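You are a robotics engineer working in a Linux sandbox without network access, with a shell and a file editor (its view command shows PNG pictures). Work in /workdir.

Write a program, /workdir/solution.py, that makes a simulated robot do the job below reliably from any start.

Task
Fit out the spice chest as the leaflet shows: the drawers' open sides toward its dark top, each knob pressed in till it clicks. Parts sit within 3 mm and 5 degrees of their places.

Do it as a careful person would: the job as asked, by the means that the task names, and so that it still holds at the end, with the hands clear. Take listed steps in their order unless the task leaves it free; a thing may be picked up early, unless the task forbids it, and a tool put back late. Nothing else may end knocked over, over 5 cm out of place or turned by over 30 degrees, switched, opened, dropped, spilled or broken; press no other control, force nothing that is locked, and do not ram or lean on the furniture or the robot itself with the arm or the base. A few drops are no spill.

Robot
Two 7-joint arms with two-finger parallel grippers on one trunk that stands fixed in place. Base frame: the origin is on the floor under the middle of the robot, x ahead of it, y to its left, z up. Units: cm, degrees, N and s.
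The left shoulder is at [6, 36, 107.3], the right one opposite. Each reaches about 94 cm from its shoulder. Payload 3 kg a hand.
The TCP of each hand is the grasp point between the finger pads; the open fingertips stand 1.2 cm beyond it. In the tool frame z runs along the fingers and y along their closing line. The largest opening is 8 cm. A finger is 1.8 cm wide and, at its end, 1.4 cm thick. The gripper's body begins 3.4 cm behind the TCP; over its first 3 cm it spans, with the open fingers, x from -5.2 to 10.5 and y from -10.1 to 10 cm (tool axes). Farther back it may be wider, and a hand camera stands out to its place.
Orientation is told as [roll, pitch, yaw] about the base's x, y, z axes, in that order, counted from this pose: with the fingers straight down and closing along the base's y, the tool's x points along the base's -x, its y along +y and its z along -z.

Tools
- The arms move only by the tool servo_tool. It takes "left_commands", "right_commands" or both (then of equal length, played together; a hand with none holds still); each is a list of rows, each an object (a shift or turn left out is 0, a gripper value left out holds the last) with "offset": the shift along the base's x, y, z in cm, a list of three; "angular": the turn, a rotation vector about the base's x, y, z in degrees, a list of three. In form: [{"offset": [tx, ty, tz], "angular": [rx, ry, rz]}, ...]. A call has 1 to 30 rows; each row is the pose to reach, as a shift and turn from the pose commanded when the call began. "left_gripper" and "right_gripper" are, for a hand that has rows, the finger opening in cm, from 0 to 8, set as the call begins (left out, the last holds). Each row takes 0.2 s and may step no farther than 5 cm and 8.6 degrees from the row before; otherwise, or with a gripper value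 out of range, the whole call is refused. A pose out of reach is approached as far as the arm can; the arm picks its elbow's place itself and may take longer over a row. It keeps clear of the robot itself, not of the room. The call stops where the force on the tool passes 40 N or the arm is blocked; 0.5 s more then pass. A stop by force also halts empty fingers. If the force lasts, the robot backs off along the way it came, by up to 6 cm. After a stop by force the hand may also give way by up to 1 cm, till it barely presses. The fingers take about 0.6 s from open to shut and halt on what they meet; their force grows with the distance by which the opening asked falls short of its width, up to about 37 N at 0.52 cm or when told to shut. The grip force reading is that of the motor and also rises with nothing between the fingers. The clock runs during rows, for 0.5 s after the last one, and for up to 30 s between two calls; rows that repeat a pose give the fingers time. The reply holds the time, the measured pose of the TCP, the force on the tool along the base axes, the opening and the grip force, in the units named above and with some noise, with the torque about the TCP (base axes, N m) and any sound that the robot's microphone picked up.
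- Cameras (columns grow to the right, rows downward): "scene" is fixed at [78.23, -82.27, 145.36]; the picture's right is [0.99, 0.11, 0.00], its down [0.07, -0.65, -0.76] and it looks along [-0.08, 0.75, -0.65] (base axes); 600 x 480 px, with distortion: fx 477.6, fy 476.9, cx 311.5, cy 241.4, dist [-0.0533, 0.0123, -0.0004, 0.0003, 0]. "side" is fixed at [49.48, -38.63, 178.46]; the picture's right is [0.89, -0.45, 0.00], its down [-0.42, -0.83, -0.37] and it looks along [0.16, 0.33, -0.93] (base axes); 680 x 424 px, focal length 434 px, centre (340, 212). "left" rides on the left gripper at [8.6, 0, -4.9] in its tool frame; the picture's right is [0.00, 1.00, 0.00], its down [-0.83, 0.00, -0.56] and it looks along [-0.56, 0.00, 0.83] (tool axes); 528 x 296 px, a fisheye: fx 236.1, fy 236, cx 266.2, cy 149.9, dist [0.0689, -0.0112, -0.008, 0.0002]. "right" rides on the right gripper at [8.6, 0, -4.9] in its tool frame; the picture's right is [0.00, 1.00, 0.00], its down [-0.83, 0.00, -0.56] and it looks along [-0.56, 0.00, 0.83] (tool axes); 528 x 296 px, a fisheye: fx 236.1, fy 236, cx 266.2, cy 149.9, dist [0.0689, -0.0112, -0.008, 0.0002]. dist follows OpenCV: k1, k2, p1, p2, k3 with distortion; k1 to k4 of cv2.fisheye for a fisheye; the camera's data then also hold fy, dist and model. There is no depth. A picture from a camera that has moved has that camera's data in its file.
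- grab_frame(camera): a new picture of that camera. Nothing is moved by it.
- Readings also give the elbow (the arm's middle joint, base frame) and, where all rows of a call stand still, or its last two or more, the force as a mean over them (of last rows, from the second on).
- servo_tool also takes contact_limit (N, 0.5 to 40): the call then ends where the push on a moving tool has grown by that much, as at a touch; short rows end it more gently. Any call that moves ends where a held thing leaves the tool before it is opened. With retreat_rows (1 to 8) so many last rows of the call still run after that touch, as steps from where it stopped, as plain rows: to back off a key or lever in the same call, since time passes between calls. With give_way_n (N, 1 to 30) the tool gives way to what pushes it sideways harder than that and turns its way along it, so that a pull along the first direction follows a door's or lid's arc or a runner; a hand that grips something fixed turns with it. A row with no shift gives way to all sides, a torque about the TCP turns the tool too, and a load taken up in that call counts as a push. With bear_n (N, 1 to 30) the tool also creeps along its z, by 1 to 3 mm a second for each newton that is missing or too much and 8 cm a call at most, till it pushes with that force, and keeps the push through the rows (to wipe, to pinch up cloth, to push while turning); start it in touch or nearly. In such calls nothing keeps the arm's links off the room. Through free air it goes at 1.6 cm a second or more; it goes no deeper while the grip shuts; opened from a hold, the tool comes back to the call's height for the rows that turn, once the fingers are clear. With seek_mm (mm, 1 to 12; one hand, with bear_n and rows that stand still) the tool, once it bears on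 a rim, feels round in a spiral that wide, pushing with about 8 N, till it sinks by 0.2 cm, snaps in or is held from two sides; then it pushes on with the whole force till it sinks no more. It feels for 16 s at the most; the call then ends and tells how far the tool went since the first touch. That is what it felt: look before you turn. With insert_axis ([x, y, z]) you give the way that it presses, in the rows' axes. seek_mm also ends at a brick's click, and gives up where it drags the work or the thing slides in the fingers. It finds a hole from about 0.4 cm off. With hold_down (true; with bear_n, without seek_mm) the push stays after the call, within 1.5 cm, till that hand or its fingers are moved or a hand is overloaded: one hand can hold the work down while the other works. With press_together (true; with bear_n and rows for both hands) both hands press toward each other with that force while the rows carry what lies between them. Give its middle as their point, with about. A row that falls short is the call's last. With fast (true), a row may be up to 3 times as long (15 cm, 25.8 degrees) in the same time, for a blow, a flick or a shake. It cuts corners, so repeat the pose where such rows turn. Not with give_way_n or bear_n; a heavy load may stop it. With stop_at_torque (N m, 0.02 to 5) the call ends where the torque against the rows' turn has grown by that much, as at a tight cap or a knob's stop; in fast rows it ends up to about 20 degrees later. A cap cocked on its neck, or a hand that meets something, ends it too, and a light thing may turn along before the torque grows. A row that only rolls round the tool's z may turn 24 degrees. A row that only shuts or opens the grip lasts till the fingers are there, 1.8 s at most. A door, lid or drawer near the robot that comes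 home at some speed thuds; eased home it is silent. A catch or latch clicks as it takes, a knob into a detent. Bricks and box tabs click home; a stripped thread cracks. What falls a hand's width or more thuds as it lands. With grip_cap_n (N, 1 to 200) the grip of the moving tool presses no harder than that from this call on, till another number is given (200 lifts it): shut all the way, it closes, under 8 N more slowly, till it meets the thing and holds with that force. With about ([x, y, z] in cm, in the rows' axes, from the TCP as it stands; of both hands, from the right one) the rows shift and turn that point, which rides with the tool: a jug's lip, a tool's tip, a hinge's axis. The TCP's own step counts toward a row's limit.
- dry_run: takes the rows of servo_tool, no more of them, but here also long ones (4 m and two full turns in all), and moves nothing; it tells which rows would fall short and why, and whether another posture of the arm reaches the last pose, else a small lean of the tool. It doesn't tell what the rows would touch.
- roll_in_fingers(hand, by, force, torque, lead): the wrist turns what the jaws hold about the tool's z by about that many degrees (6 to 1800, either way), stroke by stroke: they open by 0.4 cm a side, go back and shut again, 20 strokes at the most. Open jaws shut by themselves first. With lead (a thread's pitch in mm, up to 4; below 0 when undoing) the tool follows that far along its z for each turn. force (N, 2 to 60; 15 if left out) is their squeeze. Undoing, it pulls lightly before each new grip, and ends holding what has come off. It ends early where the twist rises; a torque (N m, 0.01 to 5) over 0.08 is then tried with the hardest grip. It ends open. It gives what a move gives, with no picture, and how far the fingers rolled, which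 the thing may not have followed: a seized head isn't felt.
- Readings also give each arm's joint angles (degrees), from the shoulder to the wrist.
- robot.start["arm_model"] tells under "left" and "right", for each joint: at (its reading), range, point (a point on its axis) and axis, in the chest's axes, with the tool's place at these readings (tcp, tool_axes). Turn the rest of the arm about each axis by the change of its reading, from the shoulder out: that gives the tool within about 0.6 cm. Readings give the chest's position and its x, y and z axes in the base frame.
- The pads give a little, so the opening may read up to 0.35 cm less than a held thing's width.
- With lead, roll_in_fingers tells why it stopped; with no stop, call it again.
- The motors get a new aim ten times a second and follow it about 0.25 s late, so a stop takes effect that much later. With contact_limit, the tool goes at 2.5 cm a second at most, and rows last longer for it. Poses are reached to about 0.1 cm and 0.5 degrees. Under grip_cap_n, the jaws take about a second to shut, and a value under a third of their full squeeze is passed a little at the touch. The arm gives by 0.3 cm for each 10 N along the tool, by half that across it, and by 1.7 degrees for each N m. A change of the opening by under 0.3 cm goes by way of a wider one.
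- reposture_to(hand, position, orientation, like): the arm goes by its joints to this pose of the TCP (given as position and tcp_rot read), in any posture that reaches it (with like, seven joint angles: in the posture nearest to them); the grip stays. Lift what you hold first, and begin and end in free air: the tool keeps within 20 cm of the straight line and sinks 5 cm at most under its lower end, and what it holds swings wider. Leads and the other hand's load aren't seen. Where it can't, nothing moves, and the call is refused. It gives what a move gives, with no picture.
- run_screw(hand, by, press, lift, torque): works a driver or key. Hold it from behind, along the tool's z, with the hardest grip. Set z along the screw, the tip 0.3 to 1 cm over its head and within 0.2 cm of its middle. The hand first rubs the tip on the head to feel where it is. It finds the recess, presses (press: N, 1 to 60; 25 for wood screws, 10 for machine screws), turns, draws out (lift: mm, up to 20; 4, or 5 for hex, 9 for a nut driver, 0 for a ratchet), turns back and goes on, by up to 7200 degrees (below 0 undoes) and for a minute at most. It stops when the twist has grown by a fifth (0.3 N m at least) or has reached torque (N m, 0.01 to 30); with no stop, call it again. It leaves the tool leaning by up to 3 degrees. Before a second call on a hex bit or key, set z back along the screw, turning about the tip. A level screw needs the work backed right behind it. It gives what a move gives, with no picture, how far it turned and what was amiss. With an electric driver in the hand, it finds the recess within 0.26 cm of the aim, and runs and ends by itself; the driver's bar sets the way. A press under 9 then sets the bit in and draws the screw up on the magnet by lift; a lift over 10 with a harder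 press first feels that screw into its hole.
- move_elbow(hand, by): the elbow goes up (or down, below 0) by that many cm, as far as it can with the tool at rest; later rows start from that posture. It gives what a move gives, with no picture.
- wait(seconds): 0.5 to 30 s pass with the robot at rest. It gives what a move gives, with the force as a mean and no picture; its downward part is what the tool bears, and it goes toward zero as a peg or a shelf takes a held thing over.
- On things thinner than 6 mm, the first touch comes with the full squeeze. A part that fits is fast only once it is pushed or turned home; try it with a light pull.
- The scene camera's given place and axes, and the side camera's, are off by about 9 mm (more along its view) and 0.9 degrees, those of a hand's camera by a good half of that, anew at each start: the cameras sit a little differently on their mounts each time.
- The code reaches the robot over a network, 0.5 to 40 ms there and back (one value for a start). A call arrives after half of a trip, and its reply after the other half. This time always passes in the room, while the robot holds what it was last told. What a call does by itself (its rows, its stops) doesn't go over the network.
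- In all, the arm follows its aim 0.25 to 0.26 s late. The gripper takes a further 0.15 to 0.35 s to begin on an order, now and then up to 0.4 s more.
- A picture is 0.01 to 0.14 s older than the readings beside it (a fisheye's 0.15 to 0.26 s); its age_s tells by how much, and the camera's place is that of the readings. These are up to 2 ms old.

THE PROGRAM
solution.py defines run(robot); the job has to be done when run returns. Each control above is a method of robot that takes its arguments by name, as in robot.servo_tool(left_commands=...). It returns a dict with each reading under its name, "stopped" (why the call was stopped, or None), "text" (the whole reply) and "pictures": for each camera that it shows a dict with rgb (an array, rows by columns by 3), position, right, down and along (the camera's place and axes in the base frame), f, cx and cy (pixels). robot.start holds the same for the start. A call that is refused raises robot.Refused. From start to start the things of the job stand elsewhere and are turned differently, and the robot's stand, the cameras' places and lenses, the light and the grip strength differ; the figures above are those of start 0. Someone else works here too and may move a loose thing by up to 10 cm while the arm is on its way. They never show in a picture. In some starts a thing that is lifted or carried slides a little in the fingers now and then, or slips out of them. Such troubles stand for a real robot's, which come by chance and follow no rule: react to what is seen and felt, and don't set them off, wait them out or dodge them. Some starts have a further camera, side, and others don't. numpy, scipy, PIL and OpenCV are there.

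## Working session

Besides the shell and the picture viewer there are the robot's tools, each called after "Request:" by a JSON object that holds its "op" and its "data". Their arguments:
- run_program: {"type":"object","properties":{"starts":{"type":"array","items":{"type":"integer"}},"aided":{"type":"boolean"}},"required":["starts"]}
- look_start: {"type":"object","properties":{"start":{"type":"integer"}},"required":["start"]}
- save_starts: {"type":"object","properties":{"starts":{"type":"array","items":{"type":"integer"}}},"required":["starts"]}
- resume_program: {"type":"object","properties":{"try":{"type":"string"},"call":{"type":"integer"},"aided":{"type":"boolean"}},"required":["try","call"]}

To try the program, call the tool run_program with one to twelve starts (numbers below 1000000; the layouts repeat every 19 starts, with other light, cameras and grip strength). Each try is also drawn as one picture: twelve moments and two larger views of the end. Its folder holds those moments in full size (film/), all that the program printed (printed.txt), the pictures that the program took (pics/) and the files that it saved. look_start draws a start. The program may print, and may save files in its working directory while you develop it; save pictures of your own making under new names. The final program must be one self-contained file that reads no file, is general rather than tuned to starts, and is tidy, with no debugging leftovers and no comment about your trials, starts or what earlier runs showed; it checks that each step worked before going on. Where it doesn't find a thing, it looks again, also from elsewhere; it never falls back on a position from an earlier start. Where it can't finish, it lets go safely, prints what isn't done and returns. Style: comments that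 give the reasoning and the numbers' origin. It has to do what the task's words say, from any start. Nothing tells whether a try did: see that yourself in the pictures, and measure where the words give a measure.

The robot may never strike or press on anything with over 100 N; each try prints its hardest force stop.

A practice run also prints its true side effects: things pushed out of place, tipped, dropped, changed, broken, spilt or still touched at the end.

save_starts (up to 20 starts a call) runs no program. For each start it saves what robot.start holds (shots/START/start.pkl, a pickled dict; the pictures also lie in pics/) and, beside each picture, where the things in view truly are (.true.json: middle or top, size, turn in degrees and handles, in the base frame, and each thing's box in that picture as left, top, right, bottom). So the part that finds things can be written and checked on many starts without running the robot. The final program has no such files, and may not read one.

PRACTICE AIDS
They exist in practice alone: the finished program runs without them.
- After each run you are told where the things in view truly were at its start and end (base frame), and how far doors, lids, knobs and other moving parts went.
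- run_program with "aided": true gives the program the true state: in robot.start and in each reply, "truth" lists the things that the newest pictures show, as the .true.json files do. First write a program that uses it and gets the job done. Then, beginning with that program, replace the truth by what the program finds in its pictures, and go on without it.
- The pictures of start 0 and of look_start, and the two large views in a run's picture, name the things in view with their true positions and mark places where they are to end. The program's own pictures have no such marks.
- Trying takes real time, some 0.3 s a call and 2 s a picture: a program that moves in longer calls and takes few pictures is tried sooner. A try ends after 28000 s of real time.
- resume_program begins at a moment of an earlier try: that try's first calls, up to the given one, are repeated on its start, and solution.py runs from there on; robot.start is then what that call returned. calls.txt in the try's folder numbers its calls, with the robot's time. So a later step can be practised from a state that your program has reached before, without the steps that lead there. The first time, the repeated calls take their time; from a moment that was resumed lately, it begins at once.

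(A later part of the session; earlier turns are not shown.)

Request:
{"op": "run_program", "data": {"starts": [28,47,85,104,123,142], "aided": true}}

```text
start 28: the program ran to its end; ended at 332 s after 221 calls; force stops 0; side effects: none; picture: runs/009_start28/film.png
truly, at the start (base frame, cm): spice chest case middle [74.3, 4.1, 78.1], turned 93.0 degrees; one-groove shelf middle [82.8, 37.2, 78.2], turned -106.0 degrees; two-groove shelf middle [77.1, 38.9, 78.2], turned -106.0 degrees; divider middle [72.2, 43.7, 78.2], turned -106.0 degrees; divider middle [70.4, 37.4, 78.2], turned -106.0 degrees; wide drawer middle [85.4, -17.7, 77.5], turned 99.0 degrees; small drawer middle [56.7, 7.0, 77.5], turned 112.0 degrees; small drawer middle [70.1, -13.0, 77.5], turned -5.0 degrees; small drawer middle [69.0, -24.6, 77.5], turned 70.0 degrees; small drawer middle [83.3, -35.9, 77.5], turned -142.0 degrees; drawer knob middle [63.6, 48.8, 75.5], turned 178.0 degrees; drawer knob middle [59.0, 14.3, 75.5], turned 113.0 degrees; drawer knob middle [75.1, 26.9, 75.5], turned -54.0 degrees; drawer knob middle [54.4, 20.6, 75.5], turned -167.0 degrees; drawer knob middle [65.4, 52.6, 75.5], turned -170.0 degrees; knob rack middle [63.0, 35.5, 74.9], turned -90.0 degrees
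truly, at the end (base frame, cm): spice chest case middle [74.0, 3.8, 78.1], turned 94.0 degrees; one-groove shelf middle [76.7, 4.0, 78.1], turned 94.0 degrees; two-groove shelf middle [71.3, 3.7, 78.1], turned 94.0 degrees; divider middle [74.0, 3.8, 78.1], turned -177.0 degrees; divider middle [68.6, 3.5, 78.1], turned -176.0 degrees; wide drawer middle [85.4, -17.7, 77.5], turned 99.0 degrees; small drawer middle [56.7, 7.0, 77.5], turned 112.0 degrees; small drawer middle [70.1, -13.0, 77.5], turned -5.0 degrees; small drawer middle [69.0, -24.6, 77.5], turned 70.0 degrees; small drawer middle [83.3, -35.9, 77.5], turned -142.0 degrees; drawer knob middle [63.6, 48.8, 75.5], turned 178.0 degrees; drawer knob middle [59.0, 14.3, 75.5], turned 113.0 degrees; drawer knob middle [75.1, 26.9, 75.5], turned -54.0 degrees; drawer knob middle [54.4, 20.6, 75.5], turned -167.0 degrees; drawer knob middle [65.4, 52.6, 75.5], turned -170.0 degrees; knob rack middle [63.0, 35.5, 74.9], turned -90.0 degrees

start 47: the program ran to its end; ended at 360 s after 294 calls; force stops 0; side effects: none; picture: runs/009_start47/film.png
truly, at the start (base frame, cm): spice chest case middle [74.3, 4.1, 78.1], turned 93.0 degrees; one-groove shelf middle [82.8, 37.2, 78.2], turned -106.0 degrees; two-groove shelf middle [77.1, 38.9, 78.2], turned -106.0 degrees; divider middle [72.2, 43.7, 78.2], turned -106.0 degrees; divider middle [70.4, 37.4, 78.2], turned -106.0 degrees; wide drawer middle [85.4, -17.7, 77.5], turned 99.0 degrees; small drawer middle [56.7, 7.0, 77.5], turned 112.0 degrees; small drawer middle [70.1, -13.0, 77.5], turned -5.0 degrees; small drawer middle [69.0, -24.6, 77.5], turned 70.0 degrees; small drawer middle [83.3, -35.9, 77.5], turned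 -142.0 degrees; drawer knob middle [63.6, 48.8, 75.5], turned 178.0 degrees; drawer knob middle [59.0, 14.3, 75.5], turned 113.0 degrees; drawer knob middle [75.1, 26.9, 75.5], turned -54.0 degrees; drawer knob middle [54.4, 20.6, 75.5], turned -167.0 degrees; drawer knob middle [65.4, 52.6, 75.5], turned -170.0 degrees; knob rack middle [63.0, 35.5, 74.9], turned -90.0 degrees
truly, at the end (base frame, cm): spice chest case middle [73.1, 3.5, 78.1], turned 95.0 degrees; one-groove shelf middle [75.8, 3.7, 78.1], turned 95.0 degrees; two-groove shelf middle [70.4, 3.3, 78.1], turned 95.0 degrees; divider middle [73.1, 3.4, 78.1], turned -175.0 degrees; divider middle [67.7, 3.1, 78.1], turned -176.0 degrees; wide drawer middle [85.4, -17.7, 77.5], turned 99.0 degrees; small drawer middle [56.7, 7.0, 77.5], turned 112.0 degrees; small drawer middle [72.8, 7.3, 78.1], turned 95.0 degrees; small drawer middle [68.0, -0.9, 78.1], turned 95.0 degrees; small drawer middle [83.3, -35.9, 77.5], turned -142.0 degrees; drawer knob middle [72.8, 7.3, 82.2], turned 95.0 degrees; drawer knob middle [59.0, 14.3, 75.5], turned 113.0 degrees; drawer knob middle [75.1, 26.9, 75.5], turned -54.0 degrees; drawer knob middle [68.0, -0.9, 82.2], turned 95.0 degrees; drawer knob middle [65.5, 52.6, 75.5], turned -170.0 degrees; knob rack middle [63.1, 35.8, 74.9], turned -90.0 degrees

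start 85: the program ran to its end; ended at 350 s after 275 calls; force stops 0; side effects: chest divider0 is still touched; picture: runs/009_start85/film.png
truly, at the start (base frame, cm): spice chest case middle [74.3, 4.1, 78.1], turned 93.0 degrees; one-groove shelf middle [82.8, 37.2, 78.2], turned -106.0 degrees; two-groove shelf middle [77.1, 38.9, 78.2], turned -106.0 degrees; divider middle [72.2, 43.7, 78.2], turned -106.0 degrees; divider middle [70.4, 37.4, 78.2], turned -106.0 degrees; wide drawer middle [85.4, -17.7, 77.5], turned 99.0 degrees; small drawer middle [56.7, 7.0, 77.5], turned 112.0 degrees; small drawer middle [70.1, -13.0, 77.5], turned -5.0 degrees; small drawer middle [69.0, -24.6, 77.5], turned 70.0 degrees; small drawer middle [83.3, -35.9, 77.5], turned -142.0 degrees; drawer knob middle [63.6, 48.8, 75.5], turned 178.0 degrees; drawer knob middle [59.0, 14.3, 75.5], turned 113.0 degrees; drawer knob middle [75.1, 26.9, 75.5], turned -54.0 degrees; drawer knob middle [54.4, 20.6, 75.5], turned -167.0 degrees; drawer knob middle [65.4, 52.6, 75.5], turned -170.0 degrees; knob rack middle [63.0, 35.5, 74.9], turned -90.0 degrees
truly, at the end (base frame, cm): spice chest case middle [74.4, 4.1, 78.1], turned 93.0 degrees; one-groove shelf middle [77.1, 4.3, 78.1], turned 93.0 degrees; two-groove shelf middle [71.7, 4.0, 78.1], turned 93.0 degrees; divider middle [73.9, 5.2, 85.1], turned -176.0 degrees; divider middle [70.2, 37.5, 78.2], turned -106.0 degrees; wide drawer middle [85.4, -17.7, 77.5], turned 99.0 degrees; small drawer middle [56.7, 7.0, 77.5], turned 112.0 degrees; small drawer middle [70.1, -13.0, 77.5], turned -5.0 degrees; small drawer middle [69.0, -24.6, 77.5], turned 70.0 degrees; small drawer middle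 [83.3, -35.9, 77.5], turned -142.0 degrees; drawer knob middle [63.6, 48.8, 75.5], turned 178.0 degrees; drawer knob middle [59.0, 14.3, 75.5], turned 113.0 degrees; drawer knob middle [75.1, 26.9, 75.5], turned -54.0 degrees; drawer knob middle [54.4, 20.6, 75.5], turned -167.0 degrees; drawer knob middle [65.4, 52.6, 75.5], turned -170.0 degrees; knob rack middle [63.0, 35.5, 74.9], turned -90.0 degrees

start 104: the program ran to its end; ended at 351 s after 256 calls; force stops 0; side effects: chest divider1 is still touched; chest divider1 does not stay where it was left; picture: runs/009_start104/film.png
truly, at the start (base frame, cm): spice chest case middle [74.3, 4.1, 78.1], turned 93.0 degrees; one-groove shelf middle [82.8, 37.2, 78.2], turned -106.0 degrees; two-groove shelf middle [77.1, 38.9, 78.2], turned -106.0 degrees; divider middle [72.2, 43.7, 78.2], turned -106.0 degrees; divider middle [70.4, 37.4, 78.2], turned -106.0 degrees; wide drawer middle [85.4, -17.7, 77.5], turned 99.0 degrees; small drawer middle [56.7, 7.0, 77.5], turned 112.0 degrees; small drawer middle [70.1, -13.0, 77.5], turned -5.0 degrees; small drawer middle [69.0, -24.6, 77.5], turned 70.0 degrees; small drawer middle [83.3, -35.9, 77.5], turned -142.0 degrees; drawer knob middle [63.6, 48.8, 75.5], turned 178.0 degrees; drawer knob middle [59.0, 14.3, 75.5], turned 113.0 degrees; drawer knob middle [75.1, 26.9, 75.5], turned -54.0 degrees; drawer knob middle [54.4, 20.6, 75.5], turned -167.0 degrees; drawer knob middle [65.4, 52.6, 75.5], turned -170.0 degrees; knob rack middle [63.0, 35.5, 74.9], turned -90.0 degrees
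truly, at the end (base frame, cm): spice chest case middle [72.1, 4.0, 78.1], turned 92.0 degrees; one-groove shelf middle [74.8, 4.2, 78.1], turned 92.0 degrees; two-groove shelf middle [69.5, 3.9, 78.1], turned 92.0 degrees; divider middle [72.2, 4.1, 78.1], turned -177.0 degrees; divider middle [66.7, 3.8, 84.9], turned -177.0 degrees; wide drawer middle [85.4, -17.7, 77.5], turned 99.0 degrees; small drawer middle [56.7, 7.0, 77.5], turned 112.0 degrees; small drawer middle [70.1, -13.0, 77.5], turned -5.0 degrees; small drawer middle [69.0, -24.6, 77.5], turned 70.0 degrees; small drawer middle [83.3, -35.9, 77.5], turned -142.0 degrees; drawer knob middle [63.6, 48.8, 75.5], turned 178.0 degrees; drawer knob middle [59.0, 14.3, 75.5], turned 113.0 degrees; drawer knob middle [75.1, 26.9, 75.5], turned -54.0 degrees; drawer knob middle [54.4, 20.6, 75.5], turned -167.0 degrees; drawer knob middle [65.4, 52.6, 75.5], turned -170.0 degrees; knob rack middle [63.0, 35.5, 74.9], turned -90.0 degrees

start 123: the program ran to its end; ended at 250 s after 189 calls; force stops 0; side effects: chest drawer2 is still touched; picture: runs/009_start123/film.png
truly, at the start (base frame, cm): spice chest case middle [74.3, 4.1, 78.1], turned 93.0 degrees; one-groove shelf middle [82.8, 37.2, 78.2], turned -106.0 degrees; two-groove shelf middle [77.1, 38.9, 78.2], turned -106.0 degrees; divider middle [72.2, 43.7, 78.2], turned -106.0 degrees; divider middle [70.4, 37.4, 78.2], turned -106.0 degrees; wide drawer middle [85.4, -17.7, 77.5], turned 99.0 degrees; small drawer middle [56.7, 7.0, 77.5], turned 112.0 degrees; small drawer middle [70.1, -13.0, 77.5], turned -5.0 degrees; small drawer middle [69.0, -24.6, 77.5], turned 70.0 degrees; small drawer middle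 [83.3, -35.9, 77.5], turned -142.0 degrees; drawer knob middle [63.6, 48.8, 75.5], turned 178.0 degrees; drawer knob middle [59.0, 14.3, 75.5], turned 113.0 degrees; drawer knob middle [75.1, 26.9, 75.5], turned -54.0 degrees; drawer knob middle [54.4, 20.6, 75.5], turned -167.0 degrees; drawer knob middle [65.4, 52.6, 75.5], turned -170.0 degrees; knob rack middle [63.0, 35.5, 74.9], turned -90.0 degrees
truly, at the end (base frame, cm): spice chest case middle [74.3, 4.1, 78.1], turned 93.0 degrees; one-groove shelf middle [77.0, 4.3, 78.1], turned 93.0 degrees; two-groove shelf middle [71.6, 4.0, 78.1], turned 93.0 degrees; divider middle [74.3, 4.1, 78.1], turned -176.0 degrees; divider middle [68.9, 3.8, 78.1], turned -177.0 degrees; wide drawer middle [85.4, -17.7, 77.5], turned 99.0 degrees; small drawer middle [56.7, 7.0, 77.5], turned 112.0 degrees; small drawer middle [73.5, 8.1, 85.1], turned 93.0 degrees; small drawer middle [69.2, -0.1, 78.1], turned 93.0 degrees; small drawer middle [83.3, -35.9, 77.5], turned -142.0 degrees; drawer knob middle [63.6, 48.8, 75.5], turned 178.0 degrees; drawer knob middle [59.0, 14.3, 75.5], turned 113.0 degrees; drawer knob middle [75.1, 26.9, 75.5], turned -54.0 degrees; drawer knob middle [54.4, 20.6, 75.5], turned -167.0 degrees; drawer knob middle [65.4, 52.6, 75.5], turned -170.0 degrees; knob rack middle [63.0, 35.5, 74.9], turned -90.0 degrees

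start 142: the program ran to its end; ended at 304 s after 234 calls; force stops 0; side effects: none; picture: runs/009_start142/film.png
truly, at the start (base frame, cm): spice chest case middle [74.3, 4.1, 78.1], turned 93.0 degrees; one-groove shelf middle [82.8, 37.2, 78.2], turned -106.0 degrees; two-groove shelf middle [77.1, 38.9, 78.2], turned -106.0 degrees; divider middle [72.2, 43.7, 78.2], turned -106.0 degrees; divider middle [70.4, 37.4, 78.2], turned -106.0 degrees; wide drawer middle [85.4, -17.7, 77.5], turned 99.0 degrees; small drawer middle [56.7, 7.0, 77.5], turned 112.0 degrees; small drawer middle [70.1, -13.0, 77.5], turned -5.0 degrees; small drawer middle [69.0, -24.6, 77.5], turned 70.0 degrees; small drawer middle [83.3, -35.9, 77.5], turned -142.0 degrees; drawer knob middle [63.6, 48.8, 75.5], turned 178.0 degrees; drawer knob middle [59.0, 14.3, 75.5], turned 113.0 degrees; drawer knob middle [75.1, 26.9, 75.5], turned -54.0 degrees; drawer knob middle [54.4, 20.6, 75.5], turned -167.0 degrees; drawer knob middle [65.4, 52.6, 75.5], turned -170.0 degrees
truly, at the end (base frame, cm): spice chest case middle [73.1, 3.7, 78.1], turned 94.0 degrees; one-groove shelf middle [75.9, 3.9, 78.1], turned 94.0 degrees; two-groove shelf middle [70.5, 3.6, 78.1], turned 94.0 degrees; divider middle [73.1, 3.8, 78.1], turned -177.0 degrees; divider middle [67.7, 3.4, 78.1], turned -176.0 degrees; wide drawer middle [85.4, -17.7, 77.5], turned 99.0 degrees; small drawer middle [56.7, 7.0, 77.5], turned 112.0 degrees; small drawer middle [72.9, 7.7, 78.1], turned 94.0 degrees; small drawer middle [68.1, -0.6, 78.1], turned 94.0 degrees; small drawer middle [83.3, -35.9, 77.5], turned -142.0 degrees; drawer knob middle [66.5, 56.9, 74.8], turned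 163.0 degrees; drawer knob middle [59.0, 14.3, 75.5], turned 113.0 degrees; drawer knob middle [75.1, 26.9, 75.5], turned -54.0 degrees; drawer knob middle [68.1, -0.6, 82.2], turned 94.0 degrees; drawer knob middle [72.2, 54.9, 74.8], turned 164.0 degrees; knob rack middle [63.0, 35.5, 74.9], turned -90.0 degrees
```

```bash
cd /workdir; ls; ls src dev runs | head -120; for s in 28 47 85 104 123 142; do echo "== $s"; grep '^RES\|left the\|heard' runs/009_start$s/log.txt | sed 's/  */ /g' | cut -c1-200; done
```

```text
crop.py
dev
mk.sh
pics
runs
shots
solution.py
src
start0
tmp
dev:
base.py
cam0.py
col.py
dbg.py
dims.py
e2.py
e3.py
e4.py
grab.py
layouts.pkl
lib.py
m1.py
m1b.py
meas.py
t1.py
t2.py
x1.py
x2.py
x3.py
x4.py
xlib.py

runs:
002_start4
003_start4
004_start0
004_start1
004_start18
004_start3
004_start7
004_start8
005_start10
005_start11
005_start12
005_start13
005_start14
005_start15
005_start16
005_start17
005_start2
005_start5
005_start6
005_start9
006_start14
006_start4
007_start9
008_start28
008_start47
008_start66
008_start9
009_start104
009_start123
009_start142
009_start28
009_start47
009_start85

src:
10_head.py
20_shapes.py
25_kit.py
30_vision.py
50_arm.py
== 28
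RES lower shelf v 1 pre [ 0.01 -0.04 -0.24] z 6.28 ---- swept [0.03 0.03 6.28] 0 seen [-0.03 0.03 6.37 0.08] case [0.01 0.02] -0.09
RES upper shelf v 1 pre [ 0.04 0.06 -0.29] z 6.19 ---- swept [0.09 0.07 6.19] 0 seen [ 0.03 0.07 6.26 -0. ] case [0.02 0.03] -0.0
RES divider v 1 pre [ 0.2 -0.04 -0.02] z 7.01 stop swept [-0.02 -0.02 6.3 ] 4 seen [-0.06 0. 6.25 0.64] case [-0.02 0.05] -0.0
RES divider v 1 pre [-0.14 -0. -0.17] z 6.69 stop swept [-0.24 0.09 5.03] 4 seen [-0.02 0.01 5.01 -0.06] case [-0.06 -0.17] 0.08
RES divider v 1 pre [ 0.04 0.06 -0.21] z 6.78 stop swept [-0.01 0.1 5.99] 4 seen [0.04 0.05 5.98 0.45] case [-0.04 -0.05] 0.04
RES divider v 1 pre [-0.22 -0.08 -0.34] z 6.63 stop swept [-0.19 -0.09 4.92] 4 seen [ 0.03 -0.09 4.94 0.17] case [-0.02 -0.23] -0.03
RES divider v 1 pre [-0.06 0.2 0.12] z 6.7 stop swept [-0.1 0.22 5.78] 4 seen [0.05 0.06 5.75 0.48] case [-0.12 -0.12] 0.28
RES divider v 1 pre [0. 0.04 0.12] z 6.19 ---- swept [-0.02 0.01 6.19] 0 seen [-0.01 -0. 6.19 0.14] case [ 0.01 -0.01] -0.02
RES divider v 1 pre [ 0.06 -0.06 -0.09] z 6.22 ---- swept [ 0.03 -0.07 6.22] 0 seen [ 0.03 -0.06 6.1 0.05] case [-0.01 -0.01] -0.03
RES divider v 2 pre [ 0.19 -0.05 -0.14] z 6.99 stop swept [-0.16 -0.04 1.14] 9 seen [-0.16 -0.07 1.15 0.69] case [-0.01 0.01] 0.14
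RES divider v 2 pre [-0.19 0.04 0.13] z 6.64 stop swept [-0.22 -0.16 -0.07] 24 seen [-0.11 -0.09 -0.03 -0.07] case [-0.01 -0.12] -0.83
RES divider v 2 pre [0.13 0.05 0.21] z 6.73 stop swept [ 0.03 -0.02 0.96] 9 seen [ 0.13 -0.09 0.99 -0.18] case [-0.05 -0.08] 0.23
RES divider v 2 pre [-0.17 -0.07 0.24] z 6.69 stop swept [ 0.21 -0.17 -0.08] 24 seen [ 0.09 -0.13 -0.04 -0.01] case [0.04 0.12] 0.16
RES divider v 2 pre [0.03 0.16 0.2 ] z 6.93 stop swept [-0.09 -0.09 0.51] 11 seen [-0.19 -0.16 0.53 0.17] case [-0.05 0.09] 0.29
RES divider v 2 pre [-0.03 -0. 0.31] z 6.15 ---- swept [-0.04 -0.02 6.15] 0 seen [-0.05 -0.04 6.16 0.14] case [-0.01 0.02] -0.05
RES divider v 1 pre [ 0.03 -0.01 -0.23] z 6.6 stop swept [-0.08 0.01 5. ] 4 seen [-0.04 -0.05 4.96 0.28] case [-0.04 -0.06] 0.3
== 47
RES lower shelf v 1 pre [-0.03 0.02 -0.1 ] z 6.34 stop swept [ 0.06 -0.06 4.49] 4 seen [-0. 0.01 4.48 0.32] case [ 0.04 -0.04] -0.03
RES upper shelf v 1 pre [ 0.04 0. -0.05] z 6.08 ---- swept [0.03 0. 6.08] 0 seen [0. 0.01 6.17 0.08] case [ 0.01 -0. ] -0.0
RES divider v 1 pre [-0.05 0.06 0.12] z 7.08 stop swept [-0.31 0.05 6.83] 4 seen [0.01 0.02 6.82 0.36] case [-0.02 -0.27] 0.03
RES divider v 1 pre [ 0.08 0.03 -0.13] z 6.73 stop swept [-0.01 0.05 5.65] 4 seen [0.03 0. 5.65 0.13] case [-0.06 0.01] 0.14
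RES divider v 1 pre [-0.02 0.06 0.09] z 6.71 stop swept [-0.05 -0.03 5.23] 4 seen [ 0.01 -0.05 5.2 0.01] case [ 0.01 -0.05] 0.2
RES small drawer v 1 pre [0.01 0.01 0.03] z 6.17 ---- swept [-0.03 -0.02 6.17] 0 seen [ 0. -0.04 6.2 -0.24] case [0.01 0.03] 0.11
RES small drawer v 1 pre [-0.26 0.36 -0.46] z 6.94 stop swept [-0.26 0.43 6.95] 5 seen [-0.14 0.39 6.94 -0.51] case [-0.03 0.04] -0.0
RES small drawer v 1 pre [-0.2 0.36 0.06] z 6.74 stop swept [-0.06 0.29 6.63] 2 seen [-0.06 0.14 6.58 0.45] case [-0.03 0.14] 0.4
RES small drawer v 1 pre [-0.09 0.13 0.21] z 6.55 stop swept [0.14 0.13 6.15] 2 seen [0.13 0.07 6.09 0.19] case [0.01 0.12] 0.21
#208 282.8 servo l n1 {'bear_n': 4, 'seek_mm': 4} [68.8 -0.3 83.24] [ 0.8 -0.3 -115.1] F [0.2 0. 0.8] T [-0.02 -0.11 0. ] o 1.81 34.9 ['the left tool went since the first touch: [0.01, 0.03, -0.07]', 
RES knob v 2 pre [ 0.25 -0.08 -0.03] z 0.8 stop swept [ 0.15 -0.07 0.19] 3 seen [ 0.14 -0.11 0.23 0.41] case [0.03 0.03] -0.17
RES knob v 2 pre [0. 0.15 0.25] z 0.69 ---- swept [0.04 0.09 0.69] 0 seen [ 0.11 -0.18 0.67 0.09] case [-0.08 0.25] -0.16
RES knob v 2 pre [-0.04 -0.02 0.26] z 0.59 ---- swept [-0.04 0.01 0.59] 0 seen [ 0.13 -0.12 0.58 -0.24] case [-0.15 0.13] 0.15
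RES knob v 2 pre [-0.04 -0.06 -0.03] z 0.58 ---- swept [ 0.06 -0.03 0.58] 0 seen [ 0.2 -0.09 0.58 -0.17] case [-0.11 0.07] 0.27
RES knob v 2 pre [ 0.01 0.05 -0.16] z 0.56 ---- swept [0. 0.11 0.56] 0 seen [ 0.15 -0.12 0.59 -0.28] case [-0.13 0.23] -0.01
#278 347.4 servo l n1 {'bear_n': 4, 'seek_mm': 4} [72.77 7.39 83.85] [ -0.1 0.5 -85.5] F [0. 0. 0.9] T [-0.07 -0.01 0.01] o 1.78 34.9 ['the left tool went since the first touch: [-0.05, 0.03, -0.07]',
RES knob v 2 pre [-0.03 -0.07 -0.16] z 0.7 stop swept [ 0.01 -0.04 0.09] 2 seen [ 0.04 -0.04 0.12 -0.28] case [-0.02 -0.03] -0.01
== 85
RES lower shelf v 1 pre [ 0.14 -0. 0.06] z 7.04 stop swept [ 0.04 -0.02 6.91] 4 seen [-0.17 -0.05 6.93 2.17] case [0.13 0.02] 0.28
RES lower shelf v 1 pre [-0.13 -0.01 -0.08] z 6.95 stop swept [-0.21 -0.06 6.8 ] 4 seen [-0.6 -0.09 6.82 3.11] case [0.1 0.02] 0.11
RES lower shelf v 1 pre [ 0.3 0.04 -0.16] z 7.2 stop swept [0.34 0.11 6.68] 4 seen [ 0.38 0.15 6.67 -0.71] case [ 0.02 -0.04] -0.08
RES lower shelf v 1 pre [-0.12 -0.09 0.06] z 7.13 stop swept [-0.13 -0.15 5.4 ] 4 seen [-0.04 -0.01 5.39 0.23] case [ 0.01 -0.09] 0.06
RES lower shelf v 1 pre [ 0.01 0.02 -0.19] z 6.29 ---- swept [ 0.07 -0.02 6.29] 0 seen [-0.01 -0.01 6.31 0.42] case [ 0.08 -0.01] -0.02
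RES lower shelf v 1 pre [-0.09 -0.07 -0.14] z 7.06 stop swept [0.13 0.13 5.47] 4 seen [-0.04 0.02 5.45 0.39] case [0.19 0.07] -0.05
RES upper shelf v 3 pre [ 0.28 -0.02 0.14] z 7.07 stop swept [0.34 0.11 6.84] 6 seen [ 0.36 0.12 6.86 -0.24] case [ 0.04 -0. ] -0.37
RES upper shelf v 3 pre [-0.1 -0.05 0.32] z 6.51 stop swept [-0.01 -0.04 4.89] 6 seen [-0.09 0.02 4.86 -0.21] case [ 0.35 -0.07] -0.08
RES upper shelf v 3 pre [ 0.27 -0.18 -0.03] z 6.72 stop swept [0.4 0.07 6.49] 6 seen [ 0.54 0.13 6.41 -1.63] case [-0.02 -0.05] 0.23
RES upper shelf v 3 pre [-0.09 -0.04 0.28] z 6.94 stop swept [ 0.02 -0.09 4.59] 6 seen [-0.14 0.02 4.6 0. ] case [ 0.16 -0.12] 0.14
RES upper shelf v 3 pre [ 0.1 -0.03 0.21] z 6.27 stop swept [0.15 0.02 3.78] 6 seen [-0.16 0.08 3.72 0.13] case [ 0.32 -0.06] -0.29
RES upper shelf v 1 pre [0.01 0.05 0.13] z 6.61 stop swept [-0.26 0.08 5.04] 4 seen [-0.1 0.01 5.04 0.21] case [-0.11 0.05] 0.04
RES divider v 1 pre [ 0.16 -0.02 0.04] z 7.05 stop swept [-0.02 -0.02 7.02] 4 seen [-0.2 -0.03 7.09 0.22] case [0.02 0.06] 0.14
RES divider v 1 pre [-0.23 -0.07 0.13] z 7.11 stop swept [-0.36 -0.08 7.1 ] 4 seen [-0.49 0.04 7.14 0.3 ] case [0.11 0.13] 0.9
RES divider v 1 pre [ 0.07 0.05 -0.1 ] z 7.17 stop swept [ 0.09 -0.01 7.18] 4 seen [ 0.11 -0.02 7.15 0.34] case [-0. -0.] 0.55
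RES divider v 1 pre [-0.13 -0.06 0.09] z 7.12 stop swept [-0.25 -0.26 7.09] 5 seen [ 0.19 -0.25 7.12 -0.37] case [ 0.01 -0.43] 0.79
RES divider v 1 pre [0.1 0.23 0.33] z 7.13 stop swept [0.13 0.27 7.14] 4 seen [ 0.12 0.3 7.15 -1.14] case [ 0. -0.08] 0.36
RES divider v 1 pre [ 0.03 -0.01 -0.07] z 7.22 stop swept [-0.06 0.02 7.23] 5 seen [-0.18 0.01 7.26 0.24] case [0. 0.02] -0.16
RES divider v 1 pre [-0.02 0.05 0.15] z 7.22 stop swept [-0.11 -0. 7.22] 4 seen [-0.09 0.01 7.24 -1.02] case [ 0.02 -0.06] 0.01
RES divider v 1 pre [-0.11 -0.02 -0.03] z 7.27 stop swept [-0.17 -0.12 7.25] 4 seen [-0.13 -0.06 7.24 -0.49] case [0.07 0.01] 0.35
RES divider v 1 pre [0. 0.04 0.4 ] z 7.24 stop swept [ 0.01 -0.03 7.25] 4 seen [-0.11 0.04 7.24 -0.46] case [0.09 0.04] 0.59
RES divider v 1 pre [0. 0.03 0.27] z 7.27 stop swept [-0.07 0.15 7.27] 4 seen [0.06 0.18 7.28 0.4 ] case [ 0.05 -0.03] 0.39
RES divider v 1 pre [-0.02 -0.11 -0.07] z 7.25 stop swept [-0.2 -0.05 7.3 ] 5 seen [-0.08 -0.01 7.29 0.87] case [ 0.03 -0.03] 0.01
== 104
RES lower shelf v 1 pre [ 0.04 -0.05 -0.2 ] z 6.79 stop swept [-0.03 -0.1 5.72] 4 seen [0.03 0.06 5.71 0.03] case [-0.03 -0.14] -0.29
RES upper shelf v 1 pre [-0.06 0.03 -0.3 ] z 6.12 ---- swept [-0. 0.05 6.12] 0 seen [-0.03 0.07 6.14 0.38] case [-0. -0.01] -0.07
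RES divider v 1 pre [ 0.18 -0.03 0.43] z 7.21 stop swept [0.17 0.01 6.58] 4 seen [-0.04 0. 6.4 0.55] case [-0.02 0.2 ] 0.13
RES divider v 1 pre [-0.17 -0.09 0.26] z 6.74 stop swept [-0.39 -0.02 5. ] 4 seen [-0.02 -0.01 4.95 0.55] case [ 0. -0.33] 0.21
RES divider v 1 pre [ 0.13 0.08 -0.48] z 6.61 stop swept [0.02 0.15 5.21] 4 seen [0.05 0.06 5.16 0.37] case [-0.08 -0.02] -0.21
RES divider v 1 pre [-0.1 -0.22 0.31] z 7.04 stop swept [-0.3 -0.25 7.03] 4 seen [-0.23 -0.25 6.98 -0.12] case [-0.01 -0.01] 0.05
RES divider v 1 pre [0.01 0.26 0.16] z 7.01 stop swept [-0.09 0.31 6.96] 4 seen [-0.09 0.31 6.96 0.01] case [-0.01 0.06] -0.02
RES divider v 1 pre [-0.01 0.01 0.09] z 6.26 ---- swept [0.06 0.06 6.26] 0 seen [0.05 0.07 6.24 0.38] case [ 0. -0.] 0.01
RES divider v 1 pre [0.06 0. 0.08] z 6.23 ---- swept [ 0.02 -0.07 6.23] 0 seen [ 0.02 -0.07 6.22 0.09] case [ 0.02 -0.01] 0.02
RES divider v 2 pre [0.19 0.09 0.11] z 7.1 stop swept [-0.21 -0.01 1.55] 12 seen [-0.35 -0.04 1.58 0.25] case [-0.03 0.11] 0.01
RES divider v 2 pre [-0.23 -0.01 0.11] z 6.09 ---- swept [-0.26 0.02 6.09] 0 seen [-0.29 0.01 6.09 0.21] case [-0.02 0.01] 0.01
RES divider v 2 pre [ 0.07 0.16 -0.18] z 7.12 stop swept [-0.15 -0.03 1.33] 15 seen [-0.5 -0.08 1.34 0.75] case [-0.09 0.29] -0.38
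RES divider v 2 pre [-0.18 -0.08 -0.1 ] z 6.94 stop swept [-0.15 -0.27 1.12] 9 seen [-0.33 -0.12 1.1 0.07] case [0.07 0.19] -0.64
RES divider v 2 pre [-0.04 0.19 -0.04] z 7.14 stop swept [-0.32 -0.01 1.11] 11 seen [-0.43 -0.03 1.15 0.79] case [-0. 0.08] -0.03
RES divider v 2 pre [-0.01 -0.04 0. ] z 7.16 stop swept [-0.41 -0.04 1.38] 12 seen [-0.45 -0.05 1.36 1.09] case [-0.01 0.02] 0.01
RES divider v 1 pre [-0.02 -0.1 -0.2 ] z 7.13 stop swept [-0.18 -0.07 6.95] 5 seen [-0.36 -0.03 6.97 0.52] case [0. 0.09] 0.06
RES divider v 1 pre [-0.09 -0.03 -0.01] z 7.13 stop swept [-0.05 -0.15 7.13] 4 seen [-0.03 -0.16 7.15 -0.15] case [-0.01 0.01] -0.01
RES divider v 1 pre [ 0.02 0.04 -0.04] z 7.14 stop swept [-0.12 0.02 7.03] 4 seen [-0.33 0.02 7.03 0.2 ] case [0.01 0.15] 0.18
RES divider v 1 pre [-0.08 0. -0.04] z 7.16 stop swept [-0.2 -0.01 7.05] 5 seen [-0.27 -0.01 7.02 0.44] case [0.01 0.09] 0.05
RES divider v 1 pre [-0.03 0.05 -0.07] z 7.13 stop swept [-0.2 -0.04 6.93] 4 seen [-0.32 -0.01 6.92 0.13] case [0.01 0.14] 0.13
== 123
RES lower shelf v 1 pre [-0. -0.04 -0.01] z 6.24 ---- swept [ 0.03 -0.01 6.24] 0 seen [-0. -0.02 6.26 -0.03] case [0.01 0. ] 0.05
RES upper shelf v 1 pre [-0.08 -0.1 0.34] z 6.61 stop swept [-0.17 -0.08 5.11] 5 seen [-0.01 0.04 5.12 0.63] case [-0.1 -0.11] 0.24
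RES divider v 1 pre [-0.01 0.05 -0.17] z 6.19 ---- swept [-0.03 0.01 6.19] 0 seen [-0.03 -0. 6.21 -0.11] case [ 0. -0.02] -0.0
RES divider v 1 pre [-0.09 0.01 0.04] z 6.72 stop swept [-0.05 0.01 5.28] 4 seen [-0.03 -0.07 5.3 0.36] case [-0.04 -0.04] 0.21
RES small drawer v 1 pre [ 0.11 0.04 -0.19] z 6.23 ---- swept [ 0.07 -0.02 6.23] 0 seen [ 0.07 -0.04 6.2 -0.05] case [-0.01 0.02] 0.06
RES small drawer v 1 pre [-0.24 0.31 -0.44] z 6.99 stop swept [-0.3 0.41 6.99] 4 seen [-0.18 0.39 7. -0.54] case [-0.03 0.03] -0.04
RES small drawer v 1 pre [-0.31 0.39 0.02] z 6.98 stop swept [0. 0.45 6.99] 2 seen [ 0.03 0.45 6.98 -0.15] case [-0. -0.01] -0.03
RES small drawer v 1 pre [-0.09 0.39 0.07] z 6.96 stop swept [0.07 0.57 6.98] 2 seen [ 0.16 0.59 6.97 -0.19] case [-0.05 0.01] -0.04
RES small drawer v 1 pre [-0.05 0.52 0.02] z 6.97 stop swept [0.13 0.54 7. ] 2 seen [ 0.14 0.56 6.98 -0.19] case [-0.01 -0. ] -0.01
RES small drawer v 1 pre [0.08 0.52 0.09] z 6.96 stop swept [0.19 0.62 6.96] 2 seen [ 0.18 0.61 6.97 -0.13] case [-0. -0.] 0.01
== 142
RES lower shelf v 1 pre [ 0. -0.07 -0.06] z 6.58 stop swept [ 0.02 -0.07 4.89] 4 seen [-0.03 0. 4.9 0.48] case [ 0.05 -0.11] -0.04
RES upper shelf v 1 pre [-0.02 -0.01 0.15] z 6.18 ---- swept [-0.03 0.02 6.18] 0 seen [-0.01 0. 6.19 -0.12] case [0.01 0.03] -0.01
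RES divider v 1 pre [-0.02 -0.09 0.23] z 6.71 stop swept [-0.15 -0.06 5.12] 4 seen [-0.08 -0.09 5.16 0.28] case [-0. -0.07] 0.5
RES divider v 1 pre [-0.04 0.06 0.35] z 6.83 stop swept [-0.08 -0.01 5.94] 4 seen [-0.21 -0.07 5.96 0.09] case [-0.02 0.07] 0.21
RES small drawer v 1 pre [-0.02 -0.07 -0.21] z 6.28 ---- swept [ 0.02 -0.08 6.28] 0 seen [-0.05 -0.08 6.26 0.02] case [0.01 0.03] 0.02
RES small drawer v 1 pre [ 0.08 -0.03 0.22] z 6.22 ---- swept [-0. -0.06 6.22] 0 seen [-0.05 -0.08 6.2 0.39] case [-0.02 0.01] -0.01
#176 254.1 servo l n30 {'bear_n': 3} [68.64 0.34 83.03] [ 0. 0.1 -116.5] F [-1. 1.7 3.5] T [-0.01 -0.01 -0.01] o 1.77 36.2 ['heard: snap']
RES knob v 3 pre [0.27 0.03 0.11] z 1.0 stop swept [ 0.33 -0. 0.11] 7 seen [ 0.11 -0.07 0.15 -0.16] case [ 0.21 -0.01] -0.74
RES knob v 3 pre [0.02 0.15 0.09] z 0.62 ---- swept [0.01 0.1 0.62] 0 seen [ 0.15 -0.13 0.62 -0.1 ] case [-0.12 0.21] -0.25
RES knob v 3 pre [-0.12 0.04 0. ] z 0.68 ---- swept [-0.06 0.01 0.68] 0 seen [ 0.18 -0.05 0.67 0.06] case [-0.17 0.09] 0.46
RES knob v 3 pre [-0.02 0.01 0.26] z 0.7 ---- swept [ 0.01 -0. 0.7 ] 0 seen [ 0.1 -0.06 0.65 0.25] case [-0.06 0.06] 0.18
RES knob v 3 pre [-0.02 0.02 -0.01] z 0.6 ---- swept [-0.04 0. 0.6 ] 0 seen [ 0.18 -0.1 0.64 0.43] case [-0.15 0.14] 0.39
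```

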